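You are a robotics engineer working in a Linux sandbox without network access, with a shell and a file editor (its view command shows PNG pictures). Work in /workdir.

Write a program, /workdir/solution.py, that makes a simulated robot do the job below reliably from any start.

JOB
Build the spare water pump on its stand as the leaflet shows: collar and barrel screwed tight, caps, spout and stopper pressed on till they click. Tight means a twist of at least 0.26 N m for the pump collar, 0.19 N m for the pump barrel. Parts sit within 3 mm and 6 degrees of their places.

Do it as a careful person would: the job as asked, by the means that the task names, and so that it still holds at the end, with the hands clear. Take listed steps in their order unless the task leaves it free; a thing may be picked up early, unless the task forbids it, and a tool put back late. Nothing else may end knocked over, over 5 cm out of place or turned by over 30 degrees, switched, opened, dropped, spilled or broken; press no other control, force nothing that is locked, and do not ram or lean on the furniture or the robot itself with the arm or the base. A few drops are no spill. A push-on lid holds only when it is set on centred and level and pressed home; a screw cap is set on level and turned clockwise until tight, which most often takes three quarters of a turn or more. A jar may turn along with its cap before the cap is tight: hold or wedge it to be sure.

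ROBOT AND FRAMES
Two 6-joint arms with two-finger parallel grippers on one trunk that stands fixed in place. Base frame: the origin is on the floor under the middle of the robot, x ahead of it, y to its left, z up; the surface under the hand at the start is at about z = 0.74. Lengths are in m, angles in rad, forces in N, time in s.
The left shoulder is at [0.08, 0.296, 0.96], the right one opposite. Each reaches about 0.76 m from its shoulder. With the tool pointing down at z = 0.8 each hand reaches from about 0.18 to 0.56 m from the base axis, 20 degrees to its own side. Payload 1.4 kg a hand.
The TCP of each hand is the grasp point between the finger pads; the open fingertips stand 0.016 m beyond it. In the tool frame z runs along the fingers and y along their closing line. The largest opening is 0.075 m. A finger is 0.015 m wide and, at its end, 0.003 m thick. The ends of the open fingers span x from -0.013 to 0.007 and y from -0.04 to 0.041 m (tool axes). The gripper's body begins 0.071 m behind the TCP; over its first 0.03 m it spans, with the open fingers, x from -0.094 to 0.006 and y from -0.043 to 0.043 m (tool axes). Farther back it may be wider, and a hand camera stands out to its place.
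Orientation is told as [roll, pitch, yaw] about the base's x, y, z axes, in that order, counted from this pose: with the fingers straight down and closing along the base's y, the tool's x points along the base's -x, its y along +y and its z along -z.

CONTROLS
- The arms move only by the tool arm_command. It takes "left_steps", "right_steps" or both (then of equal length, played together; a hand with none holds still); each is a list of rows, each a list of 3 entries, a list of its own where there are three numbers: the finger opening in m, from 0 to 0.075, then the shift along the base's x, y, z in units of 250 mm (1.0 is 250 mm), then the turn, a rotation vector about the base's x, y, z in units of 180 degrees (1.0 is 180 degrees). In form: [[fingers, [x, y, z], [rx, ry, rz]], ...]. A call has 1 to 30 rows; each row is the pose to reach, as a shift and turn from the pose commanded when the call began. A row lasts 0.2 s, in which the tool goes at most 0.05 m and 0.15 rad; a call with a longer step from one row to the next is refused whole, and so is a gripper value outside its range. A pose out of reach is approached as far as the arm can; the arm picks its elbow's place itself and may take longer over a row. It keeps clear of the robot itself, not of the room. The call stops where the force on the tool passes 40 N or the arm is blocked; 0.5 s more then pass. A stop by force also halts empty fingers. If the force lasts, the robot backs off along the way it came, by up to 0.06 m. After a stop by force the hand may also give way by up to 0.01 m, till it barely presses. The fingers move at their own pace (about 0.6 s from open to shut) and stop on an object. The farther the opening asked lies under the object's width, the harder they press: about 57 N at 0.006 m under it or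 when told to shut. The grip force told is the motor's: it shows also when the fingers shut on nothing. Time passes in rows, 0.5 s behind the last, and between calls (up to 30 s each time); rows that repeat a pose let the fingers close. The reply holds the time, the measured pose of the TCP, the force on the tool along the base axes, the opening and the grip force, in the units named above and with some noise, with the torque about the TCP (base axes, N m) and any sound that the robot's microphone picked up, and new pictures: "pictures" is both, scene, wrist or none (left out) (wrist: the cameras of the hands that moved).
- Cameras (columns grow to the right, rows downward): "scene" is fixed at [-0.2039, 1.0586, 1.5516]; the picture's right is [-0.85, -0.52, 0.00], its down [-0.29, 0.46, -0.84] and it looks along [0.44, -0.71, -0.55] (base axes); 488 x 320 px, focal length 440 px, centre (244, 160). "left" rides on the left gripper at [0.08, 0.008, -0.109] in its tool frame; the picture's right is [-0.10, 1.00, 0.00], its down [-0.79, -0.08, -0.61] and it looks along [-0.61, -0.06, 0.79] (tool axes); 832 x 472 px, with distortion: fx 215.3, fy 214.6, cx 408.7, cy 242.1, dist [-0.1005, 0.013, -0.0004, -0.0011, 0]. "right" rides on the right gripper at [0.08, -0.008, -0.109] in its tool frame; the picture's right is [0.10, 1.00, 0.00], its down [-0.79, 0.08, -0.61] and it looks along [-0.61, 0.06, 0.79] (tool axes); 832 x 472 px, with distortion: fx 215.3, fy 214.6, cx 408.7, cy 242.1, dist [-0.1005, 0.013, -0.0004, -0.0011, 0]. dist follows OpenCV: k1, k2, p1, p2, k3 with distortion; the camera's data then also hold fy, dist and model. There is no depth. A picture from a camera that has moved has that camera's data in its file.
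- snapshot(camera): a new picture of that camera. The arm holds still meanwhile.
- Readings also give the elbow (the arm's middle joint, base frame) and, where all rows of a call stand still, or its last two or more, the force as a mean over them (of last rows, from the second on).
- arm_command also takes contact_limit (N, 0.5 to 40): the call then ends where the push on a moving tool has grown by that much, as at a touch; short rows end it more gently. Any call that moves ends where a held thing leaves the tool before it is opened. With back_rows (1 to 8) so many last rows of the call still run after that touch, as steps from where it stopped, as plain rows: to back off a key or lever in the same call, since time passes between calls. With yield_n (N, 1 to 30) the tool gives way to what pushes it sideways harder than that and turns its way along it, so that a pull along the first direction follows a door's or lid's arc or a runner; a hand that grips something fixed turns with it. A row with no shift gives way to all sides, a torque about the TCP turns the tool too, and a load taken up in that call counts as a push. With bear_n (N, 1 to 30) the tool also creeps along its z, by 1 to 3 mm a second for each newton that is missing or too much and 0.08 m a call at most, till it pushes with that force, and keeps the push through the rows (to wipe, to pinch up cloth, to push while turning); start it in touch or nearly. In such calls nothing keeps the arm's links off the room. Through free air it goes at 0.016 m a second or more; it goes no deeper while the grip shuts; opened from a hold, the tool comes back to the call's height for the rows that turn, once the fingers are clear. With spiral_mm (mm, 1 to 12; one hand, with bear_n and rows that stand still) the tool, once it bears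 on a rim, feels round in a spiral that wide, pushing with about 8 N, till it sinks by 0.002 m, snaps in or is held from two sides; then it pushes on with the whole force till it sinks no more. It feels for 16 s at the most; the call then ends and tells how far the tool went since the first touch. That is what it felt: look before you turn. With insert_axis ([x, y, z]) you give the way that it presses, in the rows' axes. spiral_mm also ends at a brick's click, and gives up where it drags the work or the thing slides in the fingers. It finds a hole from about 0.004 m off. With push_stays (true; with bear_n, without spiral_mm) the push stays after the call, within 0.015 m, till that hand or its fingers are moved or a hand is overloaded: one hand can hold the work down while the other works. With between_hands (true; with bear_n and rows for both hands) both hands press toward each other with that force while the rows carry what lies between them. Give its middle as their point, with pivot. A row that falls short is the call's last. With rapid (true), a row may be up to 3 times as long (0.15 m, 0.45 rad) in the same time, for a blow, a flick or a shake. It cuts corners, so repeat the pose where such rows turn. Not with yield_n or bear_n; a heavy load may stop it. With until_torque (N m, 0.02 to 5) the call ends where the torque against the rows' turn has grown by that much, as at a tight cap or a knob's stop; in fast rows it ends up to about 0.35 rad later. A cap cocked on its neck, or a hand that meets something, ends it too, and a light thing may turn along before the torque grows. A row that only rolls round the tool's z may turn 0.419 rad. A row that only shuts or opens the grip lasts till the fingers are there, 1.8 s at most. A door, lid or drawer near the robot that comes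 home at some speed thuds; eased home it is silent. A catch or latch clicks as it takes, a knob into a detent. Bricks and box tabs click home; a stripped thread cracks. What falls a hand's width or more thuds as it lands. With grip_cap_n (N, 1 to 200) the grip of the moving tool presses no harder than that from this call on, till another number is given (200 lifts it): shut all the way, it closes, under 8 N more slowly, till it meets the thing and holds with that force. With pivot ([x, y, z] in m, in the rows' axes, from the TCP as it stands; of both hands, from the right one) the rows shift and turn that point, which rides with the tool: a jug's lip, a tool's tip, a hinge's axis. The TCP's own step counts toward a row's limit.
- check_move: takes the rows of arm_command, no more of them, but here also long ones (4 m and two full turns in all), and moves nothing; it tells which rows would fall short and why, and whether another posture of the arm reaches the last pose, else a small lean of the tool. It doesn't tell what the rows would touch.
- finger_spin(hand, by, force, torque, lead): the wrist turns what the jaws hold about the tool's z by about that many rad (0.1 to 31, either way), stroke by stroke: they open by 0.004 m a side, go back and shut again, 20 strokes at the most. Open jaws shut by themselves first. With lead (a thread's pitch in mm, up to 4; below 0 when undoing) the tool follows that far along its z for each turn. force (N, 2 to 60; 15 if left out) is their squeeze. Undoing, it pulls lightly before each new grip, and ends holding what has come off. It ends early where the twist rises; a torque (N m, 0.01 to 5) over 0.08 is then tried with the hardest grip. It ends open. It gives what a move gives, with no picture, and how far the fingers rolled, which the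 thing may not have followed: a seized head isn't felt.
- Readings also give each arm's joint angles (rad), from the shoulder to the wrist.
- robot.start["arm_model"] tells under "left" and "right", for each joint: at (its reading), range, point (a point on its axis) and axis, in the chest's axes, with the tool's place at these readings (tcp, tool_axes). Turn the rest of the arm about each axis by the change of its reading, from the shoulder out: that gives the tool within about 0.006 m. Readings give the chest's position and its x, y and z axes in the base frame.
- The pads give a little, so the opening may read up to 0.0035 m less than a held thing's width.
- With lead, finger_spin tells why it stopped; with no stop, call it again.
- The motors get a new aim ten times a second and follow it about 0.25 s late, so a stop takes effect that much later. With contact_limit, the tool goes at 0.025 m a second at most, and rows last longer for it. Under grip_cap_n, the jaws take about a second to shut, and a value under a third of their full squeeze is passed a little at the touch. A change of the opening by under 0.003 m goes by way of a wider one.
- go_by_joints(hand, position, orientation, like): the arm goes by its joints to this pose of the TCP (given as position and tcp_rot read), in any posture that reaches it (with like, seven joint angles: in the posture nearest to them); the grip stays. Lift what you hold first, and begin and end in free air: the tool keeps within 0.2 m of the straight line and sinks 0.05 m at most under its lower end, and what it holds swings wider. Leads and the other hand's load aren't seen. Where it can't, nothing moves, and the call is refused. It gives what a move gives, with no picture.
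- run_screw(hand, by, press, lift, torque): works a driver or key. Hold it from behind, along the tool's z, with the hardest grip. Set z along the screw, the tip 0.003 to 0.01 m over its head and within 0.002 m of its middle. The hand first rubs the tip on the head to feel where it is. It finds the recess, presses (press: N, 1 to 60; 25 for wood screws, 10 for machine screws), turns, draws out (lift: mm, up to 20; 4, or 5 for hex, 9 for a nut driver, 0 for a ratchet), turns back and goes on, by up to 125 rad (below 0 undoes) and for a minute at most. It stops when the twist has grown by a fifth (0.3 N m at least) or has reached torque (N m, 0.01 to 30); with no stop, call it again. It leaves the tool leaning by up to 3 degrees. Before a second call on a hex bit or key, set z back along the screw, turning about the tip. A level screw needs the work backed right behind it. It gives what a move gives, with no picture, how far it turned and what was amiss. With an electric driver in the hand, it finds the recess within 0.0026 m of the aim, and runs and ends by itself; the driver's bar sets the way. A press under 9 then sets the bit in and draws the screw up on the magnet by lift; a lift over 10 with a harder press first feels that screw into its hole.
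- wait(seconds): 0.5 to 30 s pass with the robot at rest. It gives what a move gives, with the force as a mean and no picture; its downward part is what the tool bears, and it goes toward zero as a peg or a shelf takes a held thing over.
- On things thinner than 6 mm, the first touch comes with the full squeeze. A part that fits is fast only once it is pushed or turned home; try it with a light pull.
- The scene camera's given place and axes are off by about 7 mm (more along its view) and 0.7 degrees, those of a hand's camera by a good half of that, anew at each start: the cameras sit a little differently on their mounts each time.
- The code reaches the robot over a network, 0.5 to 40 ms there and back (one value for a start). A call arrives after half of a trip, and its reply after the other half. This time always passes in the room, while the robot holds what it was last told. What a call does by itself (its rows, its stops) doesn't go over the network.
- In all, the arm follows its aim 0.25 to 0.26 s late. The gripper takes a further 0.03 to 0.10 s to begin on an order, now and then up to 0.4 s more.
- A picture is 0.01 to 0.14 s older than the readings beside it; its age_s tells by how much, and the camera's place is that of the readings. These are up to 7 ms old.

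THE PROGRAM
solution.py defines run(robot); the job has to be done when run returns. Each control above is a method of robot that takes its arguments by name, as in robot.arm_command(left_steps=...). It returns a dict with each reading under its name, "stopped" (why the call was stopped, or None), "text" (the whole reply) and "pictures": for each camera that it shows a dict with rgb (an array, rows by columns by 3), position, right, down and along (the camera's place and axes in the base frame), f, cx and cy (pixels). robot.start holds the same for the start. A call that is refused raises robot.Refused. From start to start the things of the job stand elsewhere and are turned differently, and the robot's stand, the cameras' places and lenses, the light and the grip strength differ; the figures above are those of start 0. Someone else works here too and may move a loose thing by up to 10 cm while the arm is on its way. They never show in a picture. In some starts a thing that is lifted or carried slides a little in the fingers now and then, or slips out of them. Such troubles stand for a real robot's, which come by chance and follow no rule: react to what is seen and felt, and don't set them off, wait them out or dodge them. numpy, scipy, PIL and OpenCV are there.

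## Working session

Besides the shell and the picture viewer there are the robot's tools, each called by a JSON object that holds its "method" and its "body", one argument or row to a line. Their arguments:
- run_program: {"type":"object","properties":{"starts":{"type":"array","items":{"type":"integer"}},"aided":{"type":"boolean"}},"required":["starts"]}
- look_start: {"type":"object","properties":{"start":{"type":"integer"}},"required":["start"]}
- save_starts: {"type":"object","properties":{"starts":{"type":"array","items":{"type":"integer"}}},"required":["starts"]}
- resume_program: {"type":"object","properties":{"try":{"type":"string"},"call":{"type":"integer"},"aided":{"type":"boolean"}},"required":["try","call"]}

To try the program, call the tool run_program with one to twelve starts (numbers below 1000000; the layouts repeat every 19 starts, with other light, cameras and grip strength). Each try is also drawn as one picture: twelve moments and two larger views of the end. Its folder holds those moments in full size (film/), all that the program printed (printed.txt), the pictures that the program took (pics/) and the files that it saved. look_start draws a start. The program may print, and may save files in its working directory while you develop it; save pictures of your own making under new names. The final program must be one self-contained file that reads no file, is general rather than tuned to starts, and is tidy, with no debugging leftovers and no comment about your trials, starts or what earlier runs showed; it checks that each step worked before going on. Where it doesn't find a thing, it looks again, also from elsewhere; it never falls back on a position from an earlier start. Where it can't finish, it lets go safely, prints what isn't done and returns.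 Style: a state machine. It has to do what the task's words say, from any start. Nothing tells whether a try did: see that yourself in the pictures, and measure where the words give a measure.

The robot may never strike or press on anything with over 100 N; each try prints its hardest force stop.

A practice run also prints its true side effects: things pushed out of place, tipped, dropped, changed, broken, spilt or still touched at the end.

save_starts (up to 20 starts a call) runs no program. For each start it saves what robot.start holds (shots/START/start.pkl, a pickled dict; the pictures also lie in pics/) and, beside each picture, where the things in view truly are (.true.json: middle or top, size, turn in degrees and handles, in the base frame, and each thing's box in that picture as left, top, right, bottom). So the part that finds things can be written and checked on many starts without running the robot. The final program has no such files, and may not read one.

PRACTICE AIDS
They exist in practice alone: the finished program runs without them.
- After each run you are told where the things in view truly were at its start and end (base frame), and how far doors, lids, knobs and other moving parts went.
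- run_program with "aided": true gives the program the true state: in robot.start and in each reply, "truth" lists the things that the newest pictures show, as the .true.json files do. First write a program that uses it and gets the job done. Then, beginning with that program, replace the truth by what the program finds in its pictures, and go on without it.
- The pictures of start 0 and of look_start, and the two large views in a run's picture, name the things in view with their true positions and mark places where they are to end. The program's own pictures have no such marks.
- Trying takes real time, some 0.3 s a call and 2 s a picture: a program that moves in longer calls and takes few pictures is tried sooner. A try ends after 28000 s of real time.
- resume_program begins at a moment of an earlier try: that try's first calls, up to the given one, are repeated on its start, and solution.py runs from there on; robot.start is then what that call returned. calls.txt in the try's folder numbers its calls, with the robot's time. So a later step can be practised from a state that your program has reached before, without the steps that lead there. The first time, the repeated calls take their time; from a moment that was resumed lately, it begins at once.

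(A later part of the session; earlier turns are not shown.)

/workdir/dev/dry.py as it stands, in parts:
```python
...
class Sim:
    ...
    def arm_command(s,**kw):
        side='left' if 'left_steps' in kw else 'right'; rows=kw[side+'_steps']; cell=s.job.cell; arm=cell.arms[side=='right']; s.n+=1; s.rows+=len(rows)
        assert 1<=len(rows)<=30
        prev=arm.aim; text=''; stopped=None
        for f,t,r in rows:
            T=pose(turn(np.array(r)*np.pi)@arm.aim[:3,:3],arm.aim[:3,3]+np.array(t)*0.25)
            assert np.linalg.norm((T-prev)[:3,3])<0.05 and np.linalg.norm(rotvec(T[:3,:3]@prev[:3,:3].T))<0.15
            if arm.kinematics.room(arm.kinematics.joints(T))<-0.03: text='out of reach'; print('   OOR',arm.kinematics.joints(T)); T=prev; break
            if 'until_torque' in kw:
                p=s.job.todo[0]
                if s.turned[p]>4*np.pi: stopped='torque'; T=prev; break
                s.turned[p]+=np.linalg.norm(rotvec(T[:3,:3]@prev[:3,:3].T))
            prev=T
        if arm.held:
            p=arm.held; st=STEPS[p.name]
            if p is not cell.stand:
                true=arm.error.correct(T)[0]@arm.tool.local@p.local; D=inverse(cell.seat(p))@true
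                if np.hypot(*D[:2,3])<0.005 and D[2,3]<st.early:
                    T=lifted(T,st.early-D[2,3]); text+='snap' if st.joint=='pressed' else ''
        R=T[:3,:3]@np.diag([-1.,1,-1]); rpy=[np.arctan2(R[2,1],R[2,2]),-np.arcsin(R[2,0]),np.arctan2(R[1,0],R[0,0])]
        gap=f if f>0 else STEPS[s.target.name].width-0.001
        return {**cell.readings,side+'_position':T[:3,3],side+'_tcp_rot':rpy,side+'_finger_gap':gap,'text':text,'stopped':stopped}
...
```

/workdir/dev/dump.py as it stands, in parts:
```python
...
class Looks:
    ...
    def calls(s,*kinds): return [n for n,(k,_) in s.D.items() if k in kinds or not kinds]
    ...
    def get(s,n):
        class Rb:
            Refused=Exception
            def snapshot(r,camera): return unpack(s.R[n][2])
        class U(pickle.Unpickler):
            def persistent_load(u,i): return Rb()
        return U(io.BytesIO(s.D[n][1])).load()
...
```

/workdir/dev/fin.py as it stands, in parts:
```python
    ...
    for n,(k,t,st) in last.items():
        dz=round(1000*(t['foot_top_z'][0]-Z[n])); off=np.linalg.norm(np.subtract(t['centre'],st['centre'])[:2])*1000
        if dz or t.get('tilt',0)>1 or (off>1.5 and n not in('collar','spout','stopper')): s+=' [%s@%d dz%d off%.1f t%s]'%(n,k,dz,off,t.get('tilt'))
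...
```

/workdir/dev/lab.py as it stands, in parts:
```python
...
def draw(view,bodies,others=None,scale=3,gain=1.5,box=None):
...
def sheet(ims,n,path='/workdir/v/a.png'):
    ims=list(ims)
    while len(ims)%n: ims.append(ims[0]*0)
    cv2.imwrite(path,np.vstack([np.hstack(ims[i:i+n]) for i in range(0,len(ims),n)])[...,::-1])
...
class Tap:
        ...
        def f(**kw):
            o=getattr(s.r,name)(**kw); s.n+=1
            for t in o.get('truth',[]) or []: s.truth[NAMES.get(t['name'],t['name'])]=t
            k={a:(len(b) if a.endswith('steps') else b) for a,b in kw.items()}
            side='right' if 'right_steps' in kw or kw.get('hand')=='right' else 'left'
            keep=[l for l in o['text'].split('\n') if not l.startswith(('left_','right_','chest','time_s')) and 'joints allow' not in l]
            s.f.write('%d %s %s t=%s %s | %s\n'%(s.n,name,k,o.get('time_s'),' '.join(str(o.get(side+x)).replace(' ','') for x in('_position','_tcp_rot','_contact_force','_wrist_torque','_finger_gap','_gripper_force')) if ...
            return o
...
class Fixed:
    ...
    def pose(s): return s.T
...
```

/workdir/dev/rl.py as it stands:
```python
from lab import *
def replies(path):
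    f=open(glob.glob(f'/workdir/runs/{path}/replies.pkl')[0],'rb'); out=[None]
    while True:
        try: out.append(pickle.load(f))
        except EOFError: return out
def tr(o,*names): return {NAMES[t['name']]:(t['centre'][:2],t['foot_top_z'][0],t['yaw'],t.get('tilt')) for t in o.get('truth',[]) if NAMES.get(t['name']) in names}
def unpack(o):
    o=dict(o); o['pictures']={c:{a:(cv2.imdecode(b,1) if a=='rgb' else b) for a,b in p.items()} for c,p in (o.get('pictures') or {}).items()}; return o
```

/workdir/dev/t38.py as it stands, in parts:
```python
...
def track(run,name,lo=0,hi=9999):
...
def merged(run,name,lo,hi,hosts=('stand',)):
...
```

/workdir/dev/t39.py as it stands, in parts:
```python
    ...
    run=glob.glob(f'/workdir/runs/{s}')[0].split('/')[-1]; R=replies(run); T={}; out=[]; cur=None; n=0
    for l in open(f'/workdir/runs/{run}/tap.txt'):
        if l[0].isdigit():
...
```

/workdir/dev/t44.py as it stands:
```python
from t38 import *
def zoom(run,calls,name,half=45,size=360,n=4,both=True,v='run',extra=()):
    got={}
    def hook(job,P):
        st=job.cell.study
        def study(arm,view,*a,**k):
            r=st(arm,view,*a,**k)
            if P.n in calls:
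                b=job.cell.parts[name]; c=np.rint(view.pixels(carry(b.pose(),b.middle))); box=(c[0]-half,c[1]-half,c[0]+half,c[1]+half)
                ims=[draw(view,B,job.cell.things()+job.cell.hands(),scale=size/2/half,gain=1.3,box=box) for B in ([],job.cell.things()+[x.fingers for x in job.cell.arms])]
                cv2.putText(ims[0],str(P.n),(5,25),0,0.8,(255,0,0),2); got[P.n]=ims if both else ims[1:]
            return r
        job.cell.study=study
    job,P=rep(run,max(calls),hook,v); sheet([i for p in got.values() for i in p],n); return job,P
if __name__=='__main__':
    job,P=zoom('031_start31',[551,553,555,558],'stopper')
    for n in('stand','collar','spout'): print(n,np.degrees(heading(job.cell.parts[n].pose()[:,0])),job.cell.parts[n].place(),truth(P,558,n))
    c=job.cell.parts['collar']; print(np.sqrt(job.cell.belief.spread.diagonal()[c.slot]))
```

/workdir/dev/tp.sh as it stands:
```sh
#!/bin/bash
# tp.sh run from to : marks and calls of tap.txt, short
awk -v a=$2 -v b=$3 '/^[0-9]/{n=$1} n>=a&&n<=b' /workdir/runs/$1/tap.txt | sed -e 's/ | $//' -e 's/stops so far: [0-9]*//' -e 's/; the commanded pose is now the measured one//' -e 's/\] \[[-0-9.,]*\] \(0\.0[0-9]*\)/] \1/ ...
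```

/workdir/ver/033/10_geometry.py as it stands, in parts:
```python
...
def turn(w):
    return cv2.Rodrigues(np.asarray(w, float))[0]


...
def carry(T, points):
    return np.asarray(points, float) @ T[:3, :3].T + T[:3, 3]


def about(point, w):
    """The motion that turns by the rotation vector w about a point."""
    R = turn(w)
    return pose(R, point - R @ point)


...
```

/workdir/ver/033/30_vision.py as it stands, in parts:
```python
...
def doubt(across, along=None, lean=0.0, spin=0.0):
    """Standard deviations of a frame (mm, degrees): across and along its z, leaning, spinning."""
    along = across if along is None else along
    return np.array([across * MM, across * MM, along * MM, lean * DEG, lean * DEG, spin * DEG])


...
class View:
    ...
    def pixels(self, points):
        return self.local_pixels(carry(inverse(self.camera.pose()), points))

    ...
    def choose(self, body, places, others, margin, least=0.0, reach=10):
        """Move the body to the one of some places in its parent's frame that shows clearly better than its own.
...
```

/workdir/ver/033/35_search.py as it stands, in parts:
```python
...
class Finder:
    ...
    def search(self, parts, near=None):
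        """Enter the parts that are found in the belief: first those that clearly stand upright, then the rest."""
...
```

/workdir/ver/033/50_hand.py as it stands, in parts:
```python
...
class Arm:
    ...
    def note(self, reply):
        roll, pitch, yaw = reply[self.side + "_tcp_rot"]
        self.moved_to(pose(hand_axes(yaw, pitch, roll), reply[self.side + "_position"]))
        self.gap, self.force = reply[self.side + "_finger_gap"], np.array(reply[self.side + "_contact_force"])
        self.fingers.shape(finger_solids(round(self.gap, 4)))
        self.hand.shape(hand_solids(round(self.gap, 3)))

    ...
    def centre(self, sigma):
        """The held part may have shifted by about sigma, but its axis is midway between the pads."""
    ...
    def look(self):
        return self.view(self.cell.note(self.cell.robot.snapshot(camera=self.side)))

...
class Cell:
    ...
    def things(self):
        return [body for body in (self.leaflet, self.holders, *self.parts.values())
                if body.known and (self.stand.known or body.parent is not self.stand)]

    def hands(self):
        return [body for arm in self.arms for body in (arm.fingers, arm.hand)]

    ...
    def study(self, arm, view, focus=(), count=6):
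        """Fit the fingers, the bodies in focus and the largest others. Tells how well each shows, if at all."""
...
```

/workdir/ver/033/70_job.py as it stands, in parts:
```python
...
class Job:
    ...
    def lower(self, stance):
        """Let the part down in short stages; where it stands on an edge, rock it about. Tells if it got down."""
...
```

```bash
cd /workdir/dev; python - <<'E'
from t44 import *
merged('033_start33','tube',172,250)
E
```

```text
173 see l tube0.88  | 15,517,-27 t0 
174 settle (1.0,0.9,0.3) lag (0.6,-1.9,3.6) | 15,517,-27 t0 
175 settle (0.9,0.0,0.9) lag (0.2,-2.0,3.2) | 15,517,-27 t0 
176 PRINT Setback: the fingers didn't close on the tube. | 15,516,-27 t0 
176 STATE recover tube | 15,516,-27 t0 
180 STATE pick tube | 15,517,-27 t0 
180 take tube:L44 open 18 cost 0.8 | 15,517,-27 t0 
182 see l tube0.88  | 15,517,-27 t0 
183 settle (-0.0,0.0,-0.1) lag (0.2,-2.0,3.3) | 15,517,-27 t0 
184 settle (0.0,-0.0,0.4) lag (0.2,-2.1,3.1) | 15,517,-27 t0 
185 PRINT Setback: the fingers didn't close on the tube. | 15,516,-27 t1 
185 STATE recover tube | 15,516,-27 t1 
189 STATE pick tube | 11,563,-45 t85 
189 take tube:L36 open 18 cost 1.1 | 11,563,-45 t85 
191 PRINT The tube was not at its place; found it again. | 11,563,-45 t85 
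191 PRINT Setback: the tube has moved. | 11,563,-45 t85 
191 STATE recover tube | 11,563,-45 t85 
192 STATE pick tube | 11,563,-45 t85 
192 take tube:L52 open 18 cost 1.0 | 11,563,-45 t85 
194 see l tube0.86  | 11,563,-45 t85 
195 settle (1.5,-0.6,0.2) lag (-0.4,-1.8,3.1) | 11,563,-45 t85 
197 settle (0.4,0.8,1.9) lag (-1.0,-2.1,0.7) | 11,563,-45 t85 
200 see l tube0.80  | 9,561,-12 t86 
200 STATE fit tube | 9,561,-12 t86 
203 see l tube0.50 seat(4.8,-0.0,97.5) t0.2 inhand(-3.2,-0.3,22.3) p56.0 | 2,5,97 t3 
205 see r tube0.27 seat(4.5,-1.0,97.0) t0.3 inhand(-3.2,-0.3,22.3) p56.0 | 2,5,96 t3 
207 settle (-0.3,1.0,-2.5) lag (-1.3,-2.8,2.1) | -4,6,68 t3 
208 see r tube0.30 seat(-0.4,0.9,69.9) t0.1 inhand(-3.2,-0.3,22.3) p56.0 | -4,6,68 t3 
209 see l tube0.47 seat(-0.6,0.5,69.5) t0.0 inhand(-3.2,-0.3,22.3) p56.1 | -4,6,68 t3 
212 settle (0.6,0.2,-1.3) lag (-1.3,-3.0,4.5) | -3,5,70 t3 
213 glide  seat(0.7,-2.1,69.1) t1.0 inhand(-3.2,-0.3,22.3) p56.1 | -3,4,68 t3 [-0.4,0.0,-0.2]
214 glide  seat(1.7,-4.0,67.3) t1.1 inhand(-3.2,-0.3,22.3) p56.1 | -2,3,66 t4 [0.0,0.6,0.5]
215 glide  seat(1.9,-3.9,64.0) t1.1 inhand(-3.2,-0.3,22.3) p56.1 | -2,2,63 t4 [-0.9,1.2,-1.1]
216 glide  seat(2.6,-3.6,61.1) t1.1 inhand(-3.2,-0.3,22.3) p56.1 | -2,2,60 t4 [-2.9,4.1,-1.2]
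217 glide  seat(2.6,-3.5,58.3) t1.1 inhand(-3.2,-0.3,22.3) p56.1 | -2,2,57 t4 [0.1,-0.2,0.5]
218 glide  seat(2.3,-3.6,56.2) t1.0 inhand(-3.2,-0.3,22.3) p56.1 | -2,2,55 t4 [-1.8,1.2,0.1]
219 glide  seat(1.8,-4.2,54.1) t1.2 inhand(-3.2,-0.3,22.3) p56.1 | -2,2,53 t4 [-0.7,1.1,-1.0]
220 glide  seat(1.8,-4.2,51.8) t1.1 inhand(-3.2,-0.3,22.3) p56.1 | -2,2,51 t4 [-1.1,0.5,0.3]
221 glide  seat(1.8,-4.3,49.4) t1.1 inhand(-3.2,-0.3,22.3) p56.1 | -2,2,48 t4 [0.3,0.9,-0.8]
222 glide  seat(2.6,-3.9,47.8) t1.2 inhand(-3.2,-0.3,22.3) p56.1 | -2,2,47 t4 [-1.2,0.2,0.3]
223 glide  seat(2.1,-4.5,44.8) t1.0 inhand(-3.2,-0.3,22.3) p56.1 | -1,1,44 t4 [-0.5,-0.7,0.9]
224 glide  seat(3.2,-3.9,43.1) t1.2 inhand(-3.2,-0.3,22.3) p56.1 | -1,1,42 t4 [-0.2,-0.6,-0.2]
225 glide  seat(2.1,-4.5,39.0) t1.0 inhand(-3.2,-0.3,22.3) p56.1 | -1,1,38 t4 [-2.4,1.3,-1.1]
226 glide  seat(2.7,-4.8,35.7) t1.4 inhand(-3.2,-0.3,22.3) p56.1 | -1,1,35 t5 [-1.3,0.0,-0.9]
227 glide  seat(3.4,-3.9,33.9) t1.3 inhand(-3.2,-0.3,22.3) p56.1 | -1,1,33 t5 [-2.0,1.4,0.9]
228 glide  seat(3.0,-4.4,31.7) t1.2 inhand(-3.2,-0.3,22.3) p56.1 | -1,1,31 t5 [-0.2,-0.4,-0.9]
229 glide  seat(2.7,-4.3,30.3) t1.2 inhand(-3.2,-0.3,22.3) p56.1 | -1,0,30 t5 [-1.8,2.6,0.2]
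230 rock  seat(2.8,-4.7,29.4) t1.2 inhand(-3.2,-0.3,22.3) p56.1 | -1,0,29 t5 [0.6,-0.8,0.6]
231 rock  seat(3.1,-4.0,27.6) t1.0 inhand(-3.2,-0.3,22.3) p56.1 | -1,0,27 t5 [-1.0,0.3,-0.5]
232 glide  seat(3.0,-4.7,25.7) t1.2 inhand(-3.2,-0.3,22.3) p56.1 | -1,0,25 t5 [-1.6,1.3,-0.7]
233 glide  seat(3.1,-4.9,23.5) t1.1 inhand(-3.2,-0.3,22.3) p56.1 | -1,0,23 t5 [0.7,0.4,0.0]
234 glide  seat(2.1,-5.8,22.0) t1.2 inhand(-3.2,-0.3,22.3) p56.1 | -1,0,22 t5 [-2.0,2.5,0.6]
235 rock  seat(3.6,-4.3,21.7) t1.4 inhand(-3.2,-0.3,22.3) p56.1 | -1,0,21 t5 [0.0,-0.9,-0.8]
236 rock  seat(3.3,-4.4,21.2) t1.3 inhand(-3.2,-0.3,22.3) p56.1 | -1,0,20 t5 [-0.5,-0.2,-1.5]
237 rock  seat(3.2,-4.4,19.7) t1.2 inhand(-3.2,-0.3,22.3) p56.1 | -1,0,19 t5 [-0.9,0.0,-0.8]
238 glide  seat(3.3,-4.6,18.6) t1.2 inhand(-3.2,-0.3,22.3) p56.1 | -1,0,18 t6 [-0.7,0.5,-0.2]
239 rock  seat(3.2,-4.5,18.3) t1.2 inhand(-3.2,-0.3,22.3) p56.1 | -1,0,18 t6 [-2.7,2.4,-0.1]
240 rock  seat(3.5,-4.5,17.0) t1.2 inhand(-3.2,-0.3,22.3) p56.1 | -1,0,16 t6 [1.2,-0.7,-0.5]
241 rock  seat(3.8,-4.4,15.3) t1.6 inhand(-3.2,-0.3,22.3) p56.1 | 0,-1,14 t6 [0.4,-0.8,-1.1]
242 glide  seat(3.2,-4.4,14.4) t1.2 inhand(-3.2,-0.3,22.3) p56.1 | -1,-1,14 t6 [-0.8,0.5,1.0]
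243 rock  seat(3.6,-4.3,14.0) t1.3 inhand(-3.2,-0.3,22.3) p56.1 | 1,-1,13 t6 [-0.4,0.5,-1.0]
244 rock  seat(3.5,-4.3,12.4) t1.3 inhand(-3.2,-0.3,22.3) p56.1 | 1,-1,11 t6 [-0.9,0.2,-0.9]
245 glide  seat(3.9,-4.4,11.0) t1.4 inhand(-3.2,-0.3,22.3) p56.1 | 1,-1,10 t6 [-1.4,0.0,1.3]
246 rock  seat(3.8,-4.4,11.1) t1.4 inhand(-3.2,-0.3,22.3) p56.1 | 1,-1,10 t6 [-0.7,0.1,0.3]
247 rock  seat(3.1,-4.7,10.0) t1.1 inhand(-3.2,-0.3,22.3) p56.1 | 1,-1,9 t6 [-0.4,0.5,-0.8]
248 rock  seat(3.4,-4.7,8.5) t1.2 inhand(-3.2,-0.3,22.3) p56.1 | 1,-1,8 t6 [1.1,-1.1,-0.8]
249 glide  seat(2.7,-5.5,7.2) t1.4 inhand(-3.2,-0.3,22.3) p56.1 | 1,-1,6 t7 [1.3,-1.0,-0.5]
250 rock  seat(3.4,-4.6,6.9) t1.3 inhand(-3.2,-0.3,22.3) p56.1 | 1,-2,6 t7 [-3.3,1.6,0.3]
```

```bash
cat /tmp/bash_jobs.1000/96a2df7d1523/stdout | tail -14; cd /workdir/dev; for r in ../runs/033_*; do python - $r <<'E'
import sys,re
out=[];part=None;st=None
for l in open(sys.argv[1]+'/tap.txt'):
    if l.startswith('## STATE'): st=l.split()[2]; part=l.split()[3][:5] if len(l.split())>3 else ''
    if l.startswith('## take'): arm=l.split(':')[1][0].lower(); nm=l[8:].split(':')[0]; out.append(' '+nm[:3]+':')
    if l.startswith('## see') and 'inhand' in l:
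        m=re.search(re.escape(nm)+r' (\d\.\d\d)',l); s=m.group(1)[2:] if m else '--'
        out.append(s+',' if l.split()[2]==arm else '('+s+')')
print(sys.argv[1][-2:],''.join(out))
E
done
```

```text
3.5G	/workdir/runs
033_start20 114 487
033_start23 124 591
033_start24 124 522
033_start26 132 551
033_start27 134 553
033_start28 134 599
033_start30 122 521
033_start32 151 677
033_start33 136 612
033_start35 125 535
033_start36 140 583
033_start37 129 584
1.1G	../ck
20  sea:80,72,(53)(59)77, col:75,53,(60)(54)59, tub:68,60,(46)(38)58, pin:90,76,(73)(75)72, val:62,70,(51)(56)64, spr:44,39,(17)(19)31, bel:54,48,(--)(--)51, plu:73,71,(63)(70)74, bar:72,77,(--)(--)81,(--)80,(--)81, pus:33,38,(--)(--)39, spo:83,49,(26)(42)57,(43)57, sto:63,86,(58)(16)33,
23  sta: sea:76,74,(57)(60)82,(59)79, col:65,52,(30)(40)60, tub:67,60,(58)(61)62, pin:65,70,(76)(85)69, val:56,48,(62)(70)44, spr:25,43,(09)(17)43, bel:63,72,(21)(38)71,(37)71, plu:79,83,(68)(70)81, bar:85,80,(26)(47)82,(46)83, pus:68,60,(65)(48)60, spo:88,57,(20)(31)68,(28)67, sto: sto: sto: sto:79,90,(39)(37)48,
24  sea: sea: sea:82,80,(41)(52)85, col:64,77,(38)(40)82,(42)82, tub:76,53,(42)(41)59,(39)58, pin:84,78,(57)(66)77, val:59,63,(41)(57)59,(49)59, spr:40,39,(24)(26)38, bel:71,81,(27)(36)81, plu:57,71,(60)(70)72, bar:63,65,(42)(50)60, pus:49,52,(59)(36)51,(40)52, spo:75,54,(24)(41)62,(39)62,(42)60, sto:45,53,(53)(22)46,
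26  sea:80,76,(61)(63)77, col:72,50,(54)(54)59,(53)56, tub:70,56,(57)(55)55, pin:70,73,(62)(70)71,(--)69, val:57,56,(64)(71)46,(71)52, spr:38,36,(15)(23)41,(24)32,(24)41, bel:62,42,(29)(31)35,(31)29, plu:58,69,(65)(67)70, bar:79,56,(48)(51)59, pus:46,21,(49)(28)18,(32)18, spo:77,52,(21)(23)59,(24)57,(24)57, sto:57,84, sto:54,73,(53)(24)--,
27  sea:71,76, sta: sea:87,76,(55)(66)84, col:81,54,(49)(52)60, tub:78,72,(63)(64)69,(59)72,(58)72, pin:76,71,(63)(63)83,(63)80, val:55,59,(67)(72)56, spr:52,41,(30)(30)34, bel:59,59,(31)(37)65, plu:74,63,(71)(74)62,(79)61,(77)59, bar:71,62,(51)(66)62,(65)62, pus:57,63,(69)(47)55,(48)54, spo:71,73,(42)(36)70,(39)69, sto:76,88,(66)(--)--,(--)--,
28  pus:55,59, sta: sea:81,79,(61)(69)84, col: col:87,81,(51)(54)85,(55)85, tub: tub: tub: tub:70,61,(59)(50)53,(52)57, pin:82,81,(73)(75)76, val:53,53,(76)(79)53, spr:44,40,(24)(28)35, bel:56,50,(44)(38)54, plu:67,66,(70)(74)59, bar:70,66,(35)(43)69,(43)67,(44)67, pus:58,53,(53)(43)51, spo:79,57,(35)(32)66,(35)66,(33)65, sto:57,90,(55)(33)--,(32)--,
30  sea:52,63,(--)(--)70, col:75,83,(29)(46)79, tub:68,64,(62)(59)61, pin:78,73,(82)(80)76, val:25,48,(68)(72)43, spr:42,41,(27)(26)38,(22)41, bel:59,57,(26)(39)61, plu:59,64,(74)(73)65, bar:66,63,(45)(63)62, pus:47,52,(37)(26)39, spo:84,50,(32)(33)65,(31)61, sto:82,83, sto:57,79,(39)(31)--,(35)--,(34)--,
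32  sea:67,76,(54)(60)81,(56)80, col:52,51,(40)(49)58, tub:73,60,(52)(56)66, pin:81,73,(68)(72)65,(64)66,(62)62, val:26,50,(68)(67)43, spr:44,44,(22)(29)40, bel:37,43,(20)(24)42, plu:66,55,(68)(62)55,(66)51, bar:47,52,(43)(48)46,(50)47, pus:52,57,(41)(31)42, spo:85,46,(29)(44)46,(48)47, sto:60,84, sto:63,55,(64)(--)41,(--)39,56,(38)(26)40,54,(63)(--)39,57,(39)(--)41,(--)40,47, sto:49,80,(41)(12)--,
33  bar:84,84, sta: sea:76,83,(63)(71)88,(68)87, col:61,61,(38)(48)64, tub: tub: tub: tub:80,50,(27)(30)47, pin:75,72,(62)(60)63, val:51,52,(69)(71)56,(71)53, spr:31,51,(18)(29)46, bel:57,73,(30)(43)72,(38)75, plu:68,81,(79)(79)77,(79)79, bar:76,67,(54)(61)65,(74)66, pus:61,62,(65)(49)54,(48)54, spo:82,56,(39)(24)64, sto:84,60,(63)(36)--,(40)--,(39)--,
35  sea:79,77,(61)(67)81, col:50,54,(62)(64)56,(62)53, tub:70,59,(49)(51)63, pin:67,67,(72)(71)62, val:37,38,(44)(54)37,(55)34, spr:46,45,(21)(15)41, bel: bel:58,45,(20)(29)34,(27)36,(26)36, plu:66,71,(71)(69)68, bar:60,66,(50)(47)66, pus:41,30,(43)(39)26,(39)29, spo:82,51,(30)(39)57, sto:42,79,(48)(41)--,(43)--,
36  sta: sea:78,77,(56)(63)82, col:55,40,(43)(54)58, tub:74,69,(57)(65)60,(62)70,(60)65, pin:79,66,(80)(--)63, val:55,44,(48)(53)41, spr:40,34,(27)(34)29,(30)36, bel:88,75,(39)(44)70,(41)68, plu:64,78,(68)(76)76, bar:79,61,(48)(70)63,(65)61, pus:68,53,(53)(35)54,(35)54, spo:85,60,(38)(50)65, sto:60,68,(49)(38)46,(35)45, sto:61,66,(35)(36)49,(42)49,(39)49,
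37  sea:74,74,(54)(63)78, col:64,54,(27)(46)56, tub:71,54,(53)(55)56, pin:61,72,(47)78,(54)(52)68,(57)65, val:30,45,(58)(66)42, spr:56,45,(18)(18)38,(18)41, bel:49,43, bel:66,23,(06)(33)26,(28)22,(27)22, plu:61,73,(66)(71)75, bar:69,56,(58)(48)57, pus:23,43,(68)(42)28, spo:84,60,(14)(31)62,(32)66, sto:48,61,(44)(31)48,(21)48,
```

```bash
cd /workdir/dev; cat > t54.py <<'E'
from dump import *
import lab
def variant(cell,arm,focus,slides,angles,reach,margin,least):
    part, view = arm.held, arm.look()
    cell.study(arm, view, count=0)
    down = -arm.pose()[2, :3] * [1, 0, 1]
    places = [pose(t=slide * MM * down) @ about(carry(part.local, arm.pinch), [0, angle * DEG, 0]) @ part.local for slide in slides for angle in angles]
    hit=view.choose(part, places, cell.things() + cell.hands(), margin, least, reach=reach)
    arm.centre(doubt(1.2, 2.5, 1, 1) if hit else doubt(0.7, 1.5, 0.6, 0.7))
    cell.study(arm, view, [*focus,part],0)
    return hit
res={}
for run in sys.argv[1:]:
    L=Looks(run)
    for n in L.calls('inspect')[1::2]:
        ref=None
        for true in (0,3,6,10):
            cell,arm,a=L.get(n); part=arm.held; down=-arm.pose()[2,:3]*[1,0,1]
            part.local=pose(t=-true*MM*down)@part.local
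            hit=variant(cell,arm,a[0] if a else (),(4,8,12),(0,),2,0.12,0.3)
            p=part.local[:3,3]
            if ref is None: ref=p
            res.setdefault(part.name,[]).append((true,hit,round(1000*np.linalg.norm(p-ref),1)))
for k,v in res.items():
    print(k,' | '.join('%d: '%t+' '.join(('*' if h else '')+'%.0f'%e for tt,h,e in v if tt==t) for t in (0,3,6,10)))
E
R=($(ls ../runs | grep ^033)); (python t54.py ${R[@]:0:6} > /tmp/a.txt 2>&1 & python t54.py ${R[@]:6:6} > /tmp/b.txt 2>&1; wait; cat /tmp/a.txt /tmp/b.txt)
```

```text
seal 0: 0 0 0 0 0 0 0 | 3: 0 0 0 0 0 1 *0 | 6: *0 *0 *0 *0 *0 *0 *0 | 10: *0 *0 *0 *0 *0 *0 *0
collar 0: 0 0 0 0 0 0 | 3: 1 0 *0 1 1 0 | 6: 1 *0 *0 *1 *1 *0 | 10: *1 *0 *0 *1 *1 *0
tube 0: 0 0 0 0 0 0 | 3: 2 2 2 2 1 *0 | 6: *2 *2 5 4 *0 *0 | 10: *2 *2 *2 *1 *0 *0
pin 0: 0 0 0 0 0 0 | 3: 1 *0 2 *1 1 *1 | 6: *1 *1 *1 *1 *0 *1 | 10: *1 *1 *1 *1 *0 *1
valve cap 0: 0 0 0 0 0 0 | 3: 1 1 *0 1 1 1 | 6: 4 *0 *0 *1 *0 *0 | 10: *1 *0 *0 *1 *0 *0
spring 0: 0 0 0 0 0 0 | 3: 1 2 4 4 2 0 | 6: *1 *2 4 4 *2 *4 | 10: *1 *2 *1 *2 *2 *4
bellows 0: 0 0 0 0 0 0 | 3: 1 0 0 2 0 1 | 6: *0 *0 *0 3 *0 7 | 10: *0 *0 *0 7 *0 *0
plunger 0: 0 0 0 0 0 0 | 3: 1 0 1 1 *0 *0 | 6: *0 *0 *0 *1 *0 *0 | 10: *0 *0 *0 *0 *0 *0
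barrel 0: 0 0 0 0 0 0 | 3: *0 *0 0 *0 0 *0 | 6: *0 *0 *0 *0 *0 *0 | 10: *0 *0 *0 *0 *0 *0
push cap 0: 0 0 0 0 0 0 0 | 3: 2 0 1 3 0 1 *0 | 6: *1 *0 *1 6 *0 *0 *0 | 10: *1 *0 *0 10 *0 *0 *0
spout 0: 0 0 0 0 0 0 | 3: 2 1 0 2 1 0 | 6: 3 3 *0 4 *0 *0 | 10: *1 *1 *0 6 *0 *0
stopper 0: 0 0 0 0 0 0 0 | 3: 4 2 *0 1 *3 1 1 | 6: *6 *3 *0 *1 *2 *1 *1 | 10: *3 *0 *0 *1 *2 *1 *1
seal 0: 0 0 0 0 0 0 | 3: 0 0 0 0 0 0 | 6: *0 *0 *0 *0 *0 *0 | 10: *0 *0 *0 *0 *0 *1
collar 0: 0 0 0 0 0 0 | 3: 0 1 *0 0 1 0 | 6: *0 *0 *0 *0 *2 *0 | 10: *0 *0 *0 *0 *2 *0
tube 0: 0 0 0 0 0 0 | 3: 1 4 1 2 0 4 | 6: *0 4 3 *1 *0 5 | 10: *0 *0 9 *1 *0 *0
pin 0: 0 0 0 0 0 0 | 3: 1 1 *0 *0 1 1 | 6: *1 *0 *0 *0 *1 *1 | 10: *1 *1 *0 *0 *1 *0
valve cap 0: 0 0 0 0 0 0 | 3: 1 *1 *0 1 1 3 | 6: *0 *1 *0 *0 *0 6 | 10: *0 *1 *0 *1 *0 10
spring 0: 0 0 *0 0 0 0 | 3: 1 1 *1 1 1 *1 | 6: *0 *4 *1 *1 *2 *1 | 10: *0 *4 *1 *1 *1 *1
bellows 0: 0 0 0 0 0 0 0 | 3: 0 2 0 1 0 0 *5 | 6: *0 4 *0 *0 *0 *1 *1 | 10: *0 *0 *0 *0 *0 *1 *1
plunger 0: 0 0 0 0 0 0 | 3: 1 0 1 0 *0 1 | 6: *1 *0 *0 *0 *0 *0 | 10: *1 *0 *0 *0 *0 *1
barrel 0: 0 0 0 0 0 0 0 | 3: 0 *0 *0 *0 *0 *0 0 | 6: *0 *0 *0 *0 *0 *0 *0 | 10: *0 *0 *0 *0 *0 *0 *0
push cap 0: 0 0 0 0 0 0 | 3: *0 *0 *0 1 1 3 | 6: *0 *0 *0 *1 *0 6 | 10: *0 *1 *0 *0 *0 10
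spout 0: 0 0 0 0 0 0 | 3: 2 2 2 2 2 1 | 6: 4 3 *2 3 *0 2 | 10: 7 *1 *2 *1 *0 *0
stopper 0: 0 0 0 0 0 0 0 0 0 0 0 0 | 3: 1 *2 2 *0 *0 *0 *1 2 *0 *0 *0 *0 | 6: *1 *2 *1 *0 *0 *0 *1 *1 *0 *0 *0 *0 | 10: *1 *2 *1 *0 *0 *0 *2 *1 *0 *0 *0 *0
```

```bash
cd /workdir/dev; python - <<'E'
from t44 import *
for r,n in (('23','stopper'),('24','seal'),('37','push cap'),('28','collar'),('35','bellows')):
    print(r); track('033_start'+r,n,0,{'23':545,'24':25,'37':480,'28':85,'35':285}[r])
from dump import *
ims=[]
for r,c,n in (('23',486,'stopper'),('23',512,'stopper'),('23',538,'stopper'),('24',16,'seal'),('24',19,'seal'),('37',54,'push cap')):
    L=Looks('033_start'+r); cell,arm,a=L.get(c); v=arm.look(); b=cell.parts[n]
    p=np.rint(v.pixels(carry(b.pose(),b.middle))); h=90; box=(p[0]-h,p[1]-h,p[0]+h,p[1]+h)
    sh=cell.study(arm,v,[b] if c!=54 else []); print({k.name:round(float(s),2) for k,s in sh.items()},np.sqrt(cell.belief.spread.diagonal()[b.slot]))
    ims.append(draw(v,cell.things()+[arm.fingers],scale=2.5,box=box,gain=2))
sheet(ims,3)
E
```

```text
23
1 [0.198, -0.187, 0.761] [0.749, 0.773] -24.0 0
24
1 [0.51, 0.277, 0.754] [0.749, 0.76] -8.0 0
15 [0.498, 0.291, 0.755] [0.749, 0.76] -9.0 0
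16 [0.497, 0.293, 0.754] [0.749, 0.76] -9.0 0
17 [0.478, 0.315, 0.754] [0.749, 0.76] -9.0 0
25 [0.478, 0.315, 0.755] [0.749, 0.76] -9.0 0
37
1 [0.232, 0.021, 0.758] [0.749, 0.766] 98.0 0
28
1 [0.367, 0.578, 0.766] [0.749, 0.783] -44.0 0
79 [0.392, 0.534, 0.766] [0.749, 0.783] -48.0 0
35
1 [0.503, 0.194, 0.769] [0.749, 0.789] 80.0 0
278 [0.513, 0.13, 0.769] [0.749, 0.789] 76.0 0
285 [0.513, 0.129, 0.769] [0.749, 0.789] 76.0 0
{'fingers': 0.77, 'spout': 0.46, 'collar': 0.7, 'stopper': 0.0, 'holders': 0.25, 'barrel': 0.37, 'stand': 0.41} [0.0004 0.0003 0.0003 0.0017 0.0017 0.0873]
{'fingers': 0.77, 'spout': 0.48, 'collar': 0.74, 'stopper': 0.0, 'holders': 0.24, 'barrel': 0.38, 'stand': 0.45} [0.0003 0.0004 0.0003 0.0017 0.0017 0.0873]
{'fingers': 0.77, 'spout': 0.48, 'collar': 0.75, 'stopper': 0.0, 'holders': 0.24, 'barrel': 0.38, 'stand': 0.43} [0.0003 0.0004 0.0003 0.0017 0.0017 0.0872]
{'fingers': 0.71, 'collar': 0.87, 'stand': 0.42, 'seal': 0.02, 'holders': 0.66, 'barrel': 0.92, 'valve cap': 0.7} [0.0004 0.0004 0.0003 0.0017 0.0017 0.0866]
{'fingers': 0.66, 'collar': 0.87, 'stand': 0.39, 'seal': 0.03, 'holders': 0.7, 'barrel': 0.94, 'valve cap': 0.71} [0.0004 0.0003 0.0002 0.0017 0.0017 0.087 ]
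{'fingers': 0.54, 'collar': 0.25, 'holders': 0.13, 'stand': 0.53, 'push cap': 0.19, 'seal': 0.61, 'barrel': 0.56} [0.0004 0.0004 0.0002 0.0017 0.0017 0.0721]
```

View /workdir/v/a.png

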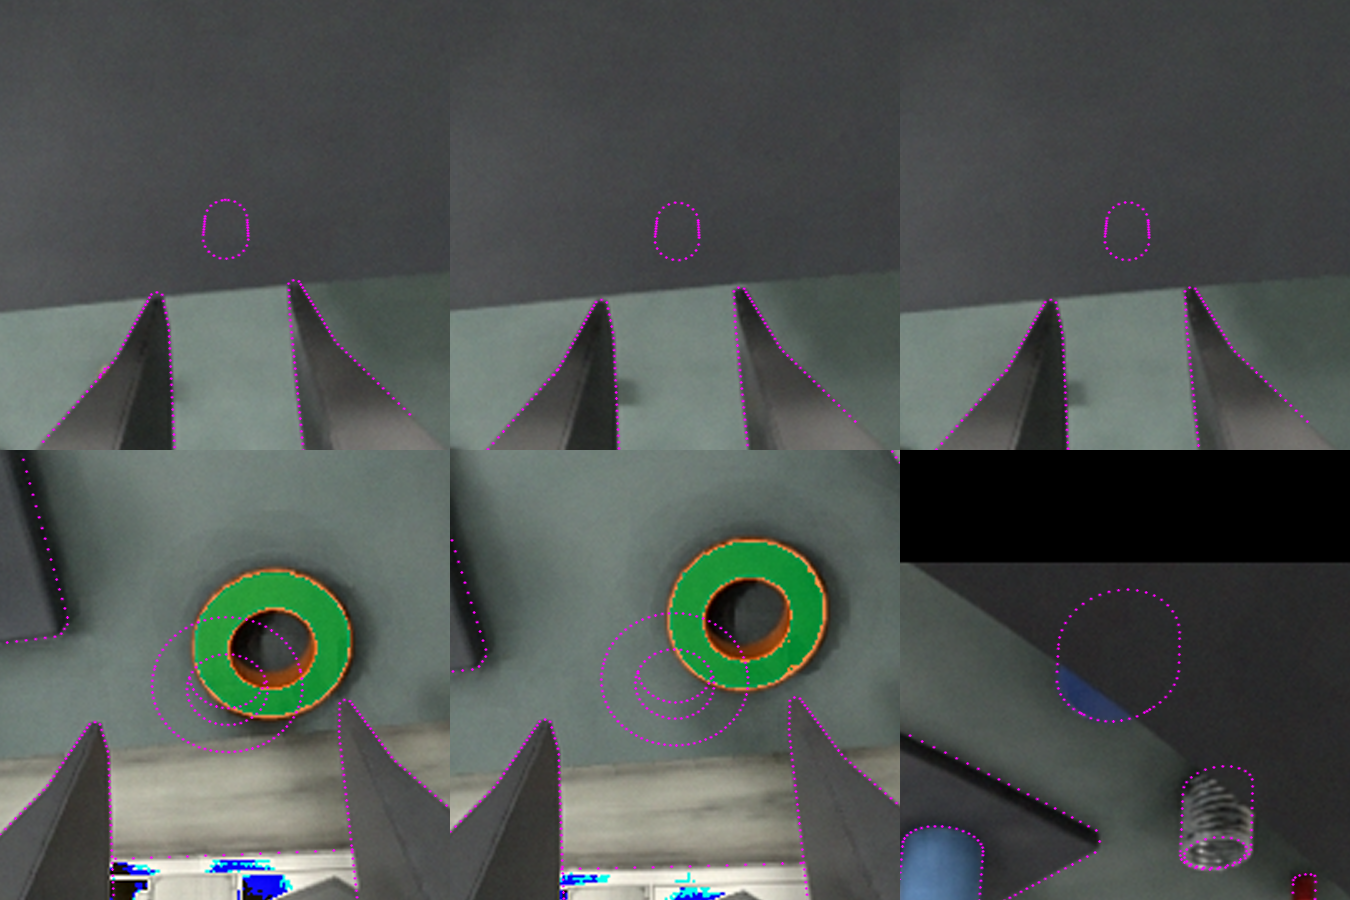

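```bash
cd /workdir/dev; python - <<'E'
from t44 import *
def m2(run,name,lo,hi):
    R=replies(run); n=0; T={}; S=SOCKETS[name]
    for l in open(f'/workdir/runs/{run}/tap.txt'):
        if l[0].isdigit():
            n=int(l.split()[0]); force=[w for w in l.split('|')[0].split() if w.startswith('[')]; note=l.split('|')[1].strip()[:60]
            for t in R[n][2].get('truth',[]): T[NAMES.get(t['name'])]=t
            if force: fz=force[1]
            if note and lo<=n<=hi: print('   ',n,note)
        elif lo<=n<=hi:
            t=T[name]; c=T['collar']; s=np.array(T['stand']['centre'])+turn(c['yaw']*DEG*UP)@S[:3,3]; w=l[3:].strip()
            if w.startswith('see'): w=' '.join(w.split()[:2])+' '+' '.join(a+b for a,b in zip(w.split(),w.split()[1:]) if a in('stopp','colla','spout'))+' '+w[w.find('seat'):]*('seat' in w)
            if w[:4] in('glid','rock'): w=w.split('inhand')[0]
            if w[:4]!='sett': print(n,w[:120],'| %.1f,%.1f,%d t%d'%(1000*(t['centre'][0]-s[0]),1000*(t['centre'][1]-s[1]),1000*(t['foot_top_z'][0]-0.749-STEPS[name].seat),t['tilt']),fz if w[:4] in('glid','rock') else '')
m2('033_start32','stopper',524,582); print(); m2('033_start36','stopper',514,540)
E
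```

```text
527 see l spout0.22 colla0.47 stopp0.63  | -70.7,-208.2,-72 t0 
527 STATE fit stopper | -70.7,-208.2,-72 t0 
530 see l colla0.82 stopp0.55 seat(6.8,5.6,38.1) t0.8 inhand(-2.7,-0.0,9.6) p44.0 | 7.3,6.8,37 t1 
532 see r spout0.53 colla0.58 stopp0.64 seat(7.7,6.3,39.1) t1.1 inhand(-1.9,-0.0,8.2) p43.8 | 7.3,6.8,37 t1 
535 see r spout0.51 colla0.61 seat(1.9,-1.3,13.1) t0.7 inhand(-1.9,-0.0,8.3) p43.8 | 1.3,-0.2,10 t1 
536 see l colla0.77 stopp0.41 seat(1.5,-0.5,12.4) t0.6 inhand(-2.0,-0.0,8.2) p43.7 | 1.3,-0.2,10 t1 
540 see r spout0.51 colla0.63 seat(-0.9,-0.1,9.8) t0.1 inhand(-2.0,-0.0,8.2) p43.7 | -0.7,-0.2,7 t0 
541 see l colla0.83 stopp0.39 seat(-0.5,0.3,9.3) t0.1 inhand(-2.0,-0.0,8.2) p43.6 | -0.7,-0.2,7 t0 
545 glide  seat(-0.3,-0.6,2.8) t0.3  | -0.7,-0.2,1 t0 [-2.6,0.8,-1.2]
546 glide  seat(1.2,-1.0,2.4) t0.5  | 0.3,-0.2,1 t0 [3.3,0.6,3.9]
547 glide  seat(1.7,-0.5,1.8) t0.7  | 0.3,-0.2,0 t1 [2.8,0.6,4.3]
548 glide  seat(0.7,-2.0,1.3) t1.4  | 0.3,-0.2,0 t1 [-4.4,1.0,4.8]
549 glide  seat(1.0,-2.2,1.2) t1.7  | 0.3,-0.2,0 t1 [0.8,1.3,7.0]
550 glide  seat(1.1,-2.3,0.8) t1.9  | 0.3,-0.2,0 t2 [0.6,2.1,10.0]
551 glide  seat(1.0,-2.0,0.5) t2.7  | 0.3,-0.2,0 t3 [-1.4,3.5,9.9]
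552 glide  seat(1.2,-2.3,0.1) t2.7  | 0.3,-0.2,0 t3 [0.6,3.6,13.0]
553 glide  seat(1.1,-2.2,-0.4) t3.0  | 0.3,-0.2,0 t3 [0.1,3.4,15.3]
554 glide  seat(0.9,-2.2,-0.9) t3.1  | 0.3,-0.2,0 t3 [-2.9,3.6,15.1]
554 PRINT Setback: the stopper doesn't go in. | 0.3,-0.2,0 t3 
554 STATE recover stopper | 0.3,-0.2,0 t3 
556 STATE fit stopper | 0.3,-1.2,28 t3 
559 see l colla0.83 stopp0.56 seat(6.3,4.7,34.7) t0.8 inhand(-1.9,-0.0,8.4) p43.5 | 6.3,4.8,34 t1 
561 see r spout0.44 colla0.67 stopp0.38 seat(6.6,4.2,34.9) t0.8 inhand(-2.2,-0.1,8.9) p43.6 | 6.3,4.8,34 t1 
564 see r spout0.47 colla0.66 stopp0.26 seat(0.9,0.1,11.6) t0.4 inhand(-2.2,-0.1,8.9) p43.6 | 1.3,0.8,9 t1 
565 see l colla0.83 stopp0.40 seat(0.9,0.7,11.0) t0.3 inhand(-2.2,-0.1,8.8) p43.5 | 1.3,0.8,9 t1 
569 glide  seat(-1.1,-1.1,4.0) t0.2  | 0.3,-0.2,2 t0 [-4.1,1.1,-0.9]
570 glide  seat(0.2,-2.0,2.4) t0.7  | 0.3,-0.2,1 t0 [0.5,0.3,1.8]
571 glide  seat(0.2,-2.2,2.2) t0.9  | 0.3,-0.2,1 t1 [-1.0,-0.2,2.6]
572 glide  seat(0.8,-2.3,1.8) t0.9  | 0.3,-0.2,1 t1 [0.5,0.5,4.9]
573 glide  seat(1.0,-2.1,1.7) t1.4  | 0.3,-0.2,0 t1 [2.1,1.5,5.3]
574 glide  seat(0.4,-2.7,1.1) t1.8  | 0.3,-0.2,0 t2 [-1.6,1.9,6.7]
575 glide  seat(0.4,-2.8,0.8) t2.1  | 0.3,-0.2,0 t2 [-1.7,2.8,7.8]
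576 glide  seat(0.5,-2.9,0.2) t2.3  | 0.3,-0.2,0 t2 [-3.3,2.7,9.9]
577 glide  seat(0.7,-2.8,-0.2) t2.5  | 0.3,-0.2,0 t2 [-2.4,3.4,11.1]
578 glide  seat(0.8,-3.0,-0.5) t2.9  | 0.3,-0.2,0 t3 [-1.5,3.8,13.2]
579 glide  seat(0.4,-3.0,-1.2) t3.2  | 0.3,-0.2,0 t3 [-6.5,5.1,15.1]
579 PRINT Setback: the stopper doesn't go in. | 0.3,-0.2,0 t3 
579 STATE recover stopper | 0.3,-0.2,0 t3 
581 STATE fit stopper | 1.3,-0.2,28 t3 

515 see l spout0.03 stopp0.60  | -139.5,-139.3,-76 t1 
515 STATE fit stopper | -139.5,-139.3,-76 t1 
517 see l colla0.88 stopp0.68 seat(1.9,15.0,34.0) t0.3 inhand(-1.6,-0.1,11.1) p35.9 | 3.5,16.7,34 t0 
519 see r spout0.42 colla0.51 stopp0.49 seat(2.7,15.4,34.8) t0.1 inhand(-0.7,-0.0,9.6) p35.6 | 3.5,16.7,34 t0 
522 see r spout0.39 colla0.48 stopp0.38 seat(-1.5,-0.0,10.0) t0.6 inhand(-0.7,-0.0,9.5) p35.6 | -1.5,0.7,8 t1 
523 see l colla0.79 stopp0.46 seat(-1.7,0.5,10.2) t0.6 inhand(-0.7,-0.0,9.4) p35.6 | -1.5,0.7,8 t1 
527 see r spout0.40 colla0.48 stopp0.35 seat(0.1,-0.4,10.8) t0.1 inhand(-0.7,-0.0,9.4) p35.6 | 0.5,-0.3,9 t0 
528 see l colla0.77 stopp0.45 seat(0.0,-0.2,10.7) t0.2 inhand(-0.7,-0.0,9.3) p35.4 | 0.5,-0.3,9 t0 
529 glide  seat(0.9,-2.6,9.2) t1.3  | 1.5,-1.3,8 t1 [-0.9,1.2,0.4]
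530 glide  seat(1.2,-3.1,8.9) t1.5  | 1.5,-2.3,8 t1 [-2.4,1.8,1.7]
531 rock  seat(-0.3,0.2,2.8) t0.2  | -0.5,0.7,1 t0 [-1.2,0.5,-0.5]
532 glide  seat(0.5,-0.3,0.4) t0.5  | 0.5,-0.3,0 t0 [2.4,-0.6,3.5]
    533 heard: snap
533 glide  seat(0.3,-0.3,-0.1) t0.6  | 0.5,-0.3,0 t1 [-3.3,3.1,2.1]
    534 heard: pop
536 STATE check stopper | 0.5,0.7,0 t0 
537 see l colla0.82 stopp0.85 seat(-0.6,-1.1,0.8) t0.5 | 0.5,0.7,0 t0 
538 see r spout0.39 colla0.46 stopp0.62 seat(-0.4,-0.7,1.1) t0.5 | 0.5,0.7,0 t0 
538 PRINT Setback: the stopper doesn't sit right. | 0.5,0.7,0 t0 
538 STATE recover stopper | 0.5,0.7,0 t0 
```

```bash
cd /workdir/dev; ./tp.sh 033_start36 527 537 200; python - <<'E'
from rl import *
import glob
for run in sorted(glob.glob('/workdir/runs/033_*')):
    R=replies(run.split('/')[-1]); out=[]
    for k,r in enumerate(R[1:],1):
        if 'snap' in str(r[2].get('heard','')):
            side='left' if 'left_steps' in r[1] else 'right'; f=lambda j: R[j][2][side+'_contact_force']; z=lambda j:R[j][2][side+'_position'][2]*1000
            out.append('%d: fz %.0f>%.0f>%.0f up %.1f dz %.1f'%(k,f(k-1)[2],f(k)[2],f(k+1)[2],R[k+1][1][side+'_steps'][-1][1][2]*250,z(k+1)-z(k)))
    print(run[-2:],' | '.join(out))
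E
```

```text
## see r finge 0.40 spout 0.40 barre 0.40 stand 0.48 colla 0.48 stopp 0.35 holde 0.29  seat(0.1,-0.4,10.8) t0.1 inhand(-0.7,-0.0,9.4) p35.6
## see l finge 0.49 barre 0.45 stand 0.14 colla 0.77 stopp 0.45  seat(0.0,-0.2,10.7) t0.2 inhand(-0.7,-0.0,9.3) p35.4
529 left_=9 [0.3978,-0.0256,0.8911] [-0.9,1.2,0.4] 0.012
## glide  seat(0.9,-2.6,9.2) t1.3 inhand(-0.7,-0.0,9.3) p35.4
530 left_=9 [0.3981,-0.0259,0.8908] [-2.4,1.8,1.7] 0.012
## glide  seat(1.2,-3.1,8.9) t1.5 inhand(-0.7,-0.0,9.3) p35.4
531 left_=29 [0.3968,-0.0233,0.8847] [-1.2,0.5,-0.5] 0.012
## rock  seat(-0.3,0.2,2.8) t0.2 inhand(-0.7,-0.0,9.3) p35.4
532 left_=9 [0.3975,-0.0237,0.8823] [2.4,-0.6,3.5] 0.012
## glide  seat(0.5,-0.3,0.4) t0.5 inhand(-0.7,-0.0,9.3) p35.4
533 left_=6 [0.3972,-0.0237,0.8818] [-3.3,3.1,2.1] 0.0121 | heard: snap
## glide  seat(0.3,-0.3,-0.1) t0.6 inhand(-0.7,-0.0,9.3) p35.4
534 left_=2 [0.397,-0.024,0.8828] [0.0,1.1,2.0] 0.0121 | heard: pop
535 left_=3 [0.3987,-0.0252,0.8823] [2.2,0.0,0.1] 0.032
536 left_=7 [0.3974,-0.0236,0.9022] [0.8,0.5,-1.0] 0.032
## STATE check stopper
## see l finge 0.72 barre 0.47 stand 0.17 colla 0.82 stopp 0.85 push  0.09  seat(-0.6,-1.1,0.8) t0.5Traceback (most recent call last):
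  File "<stdin>", line 8, in <module>
  File "<stdin>", line 7, in <lambda>
KeyError: 'left_contact_force'
```

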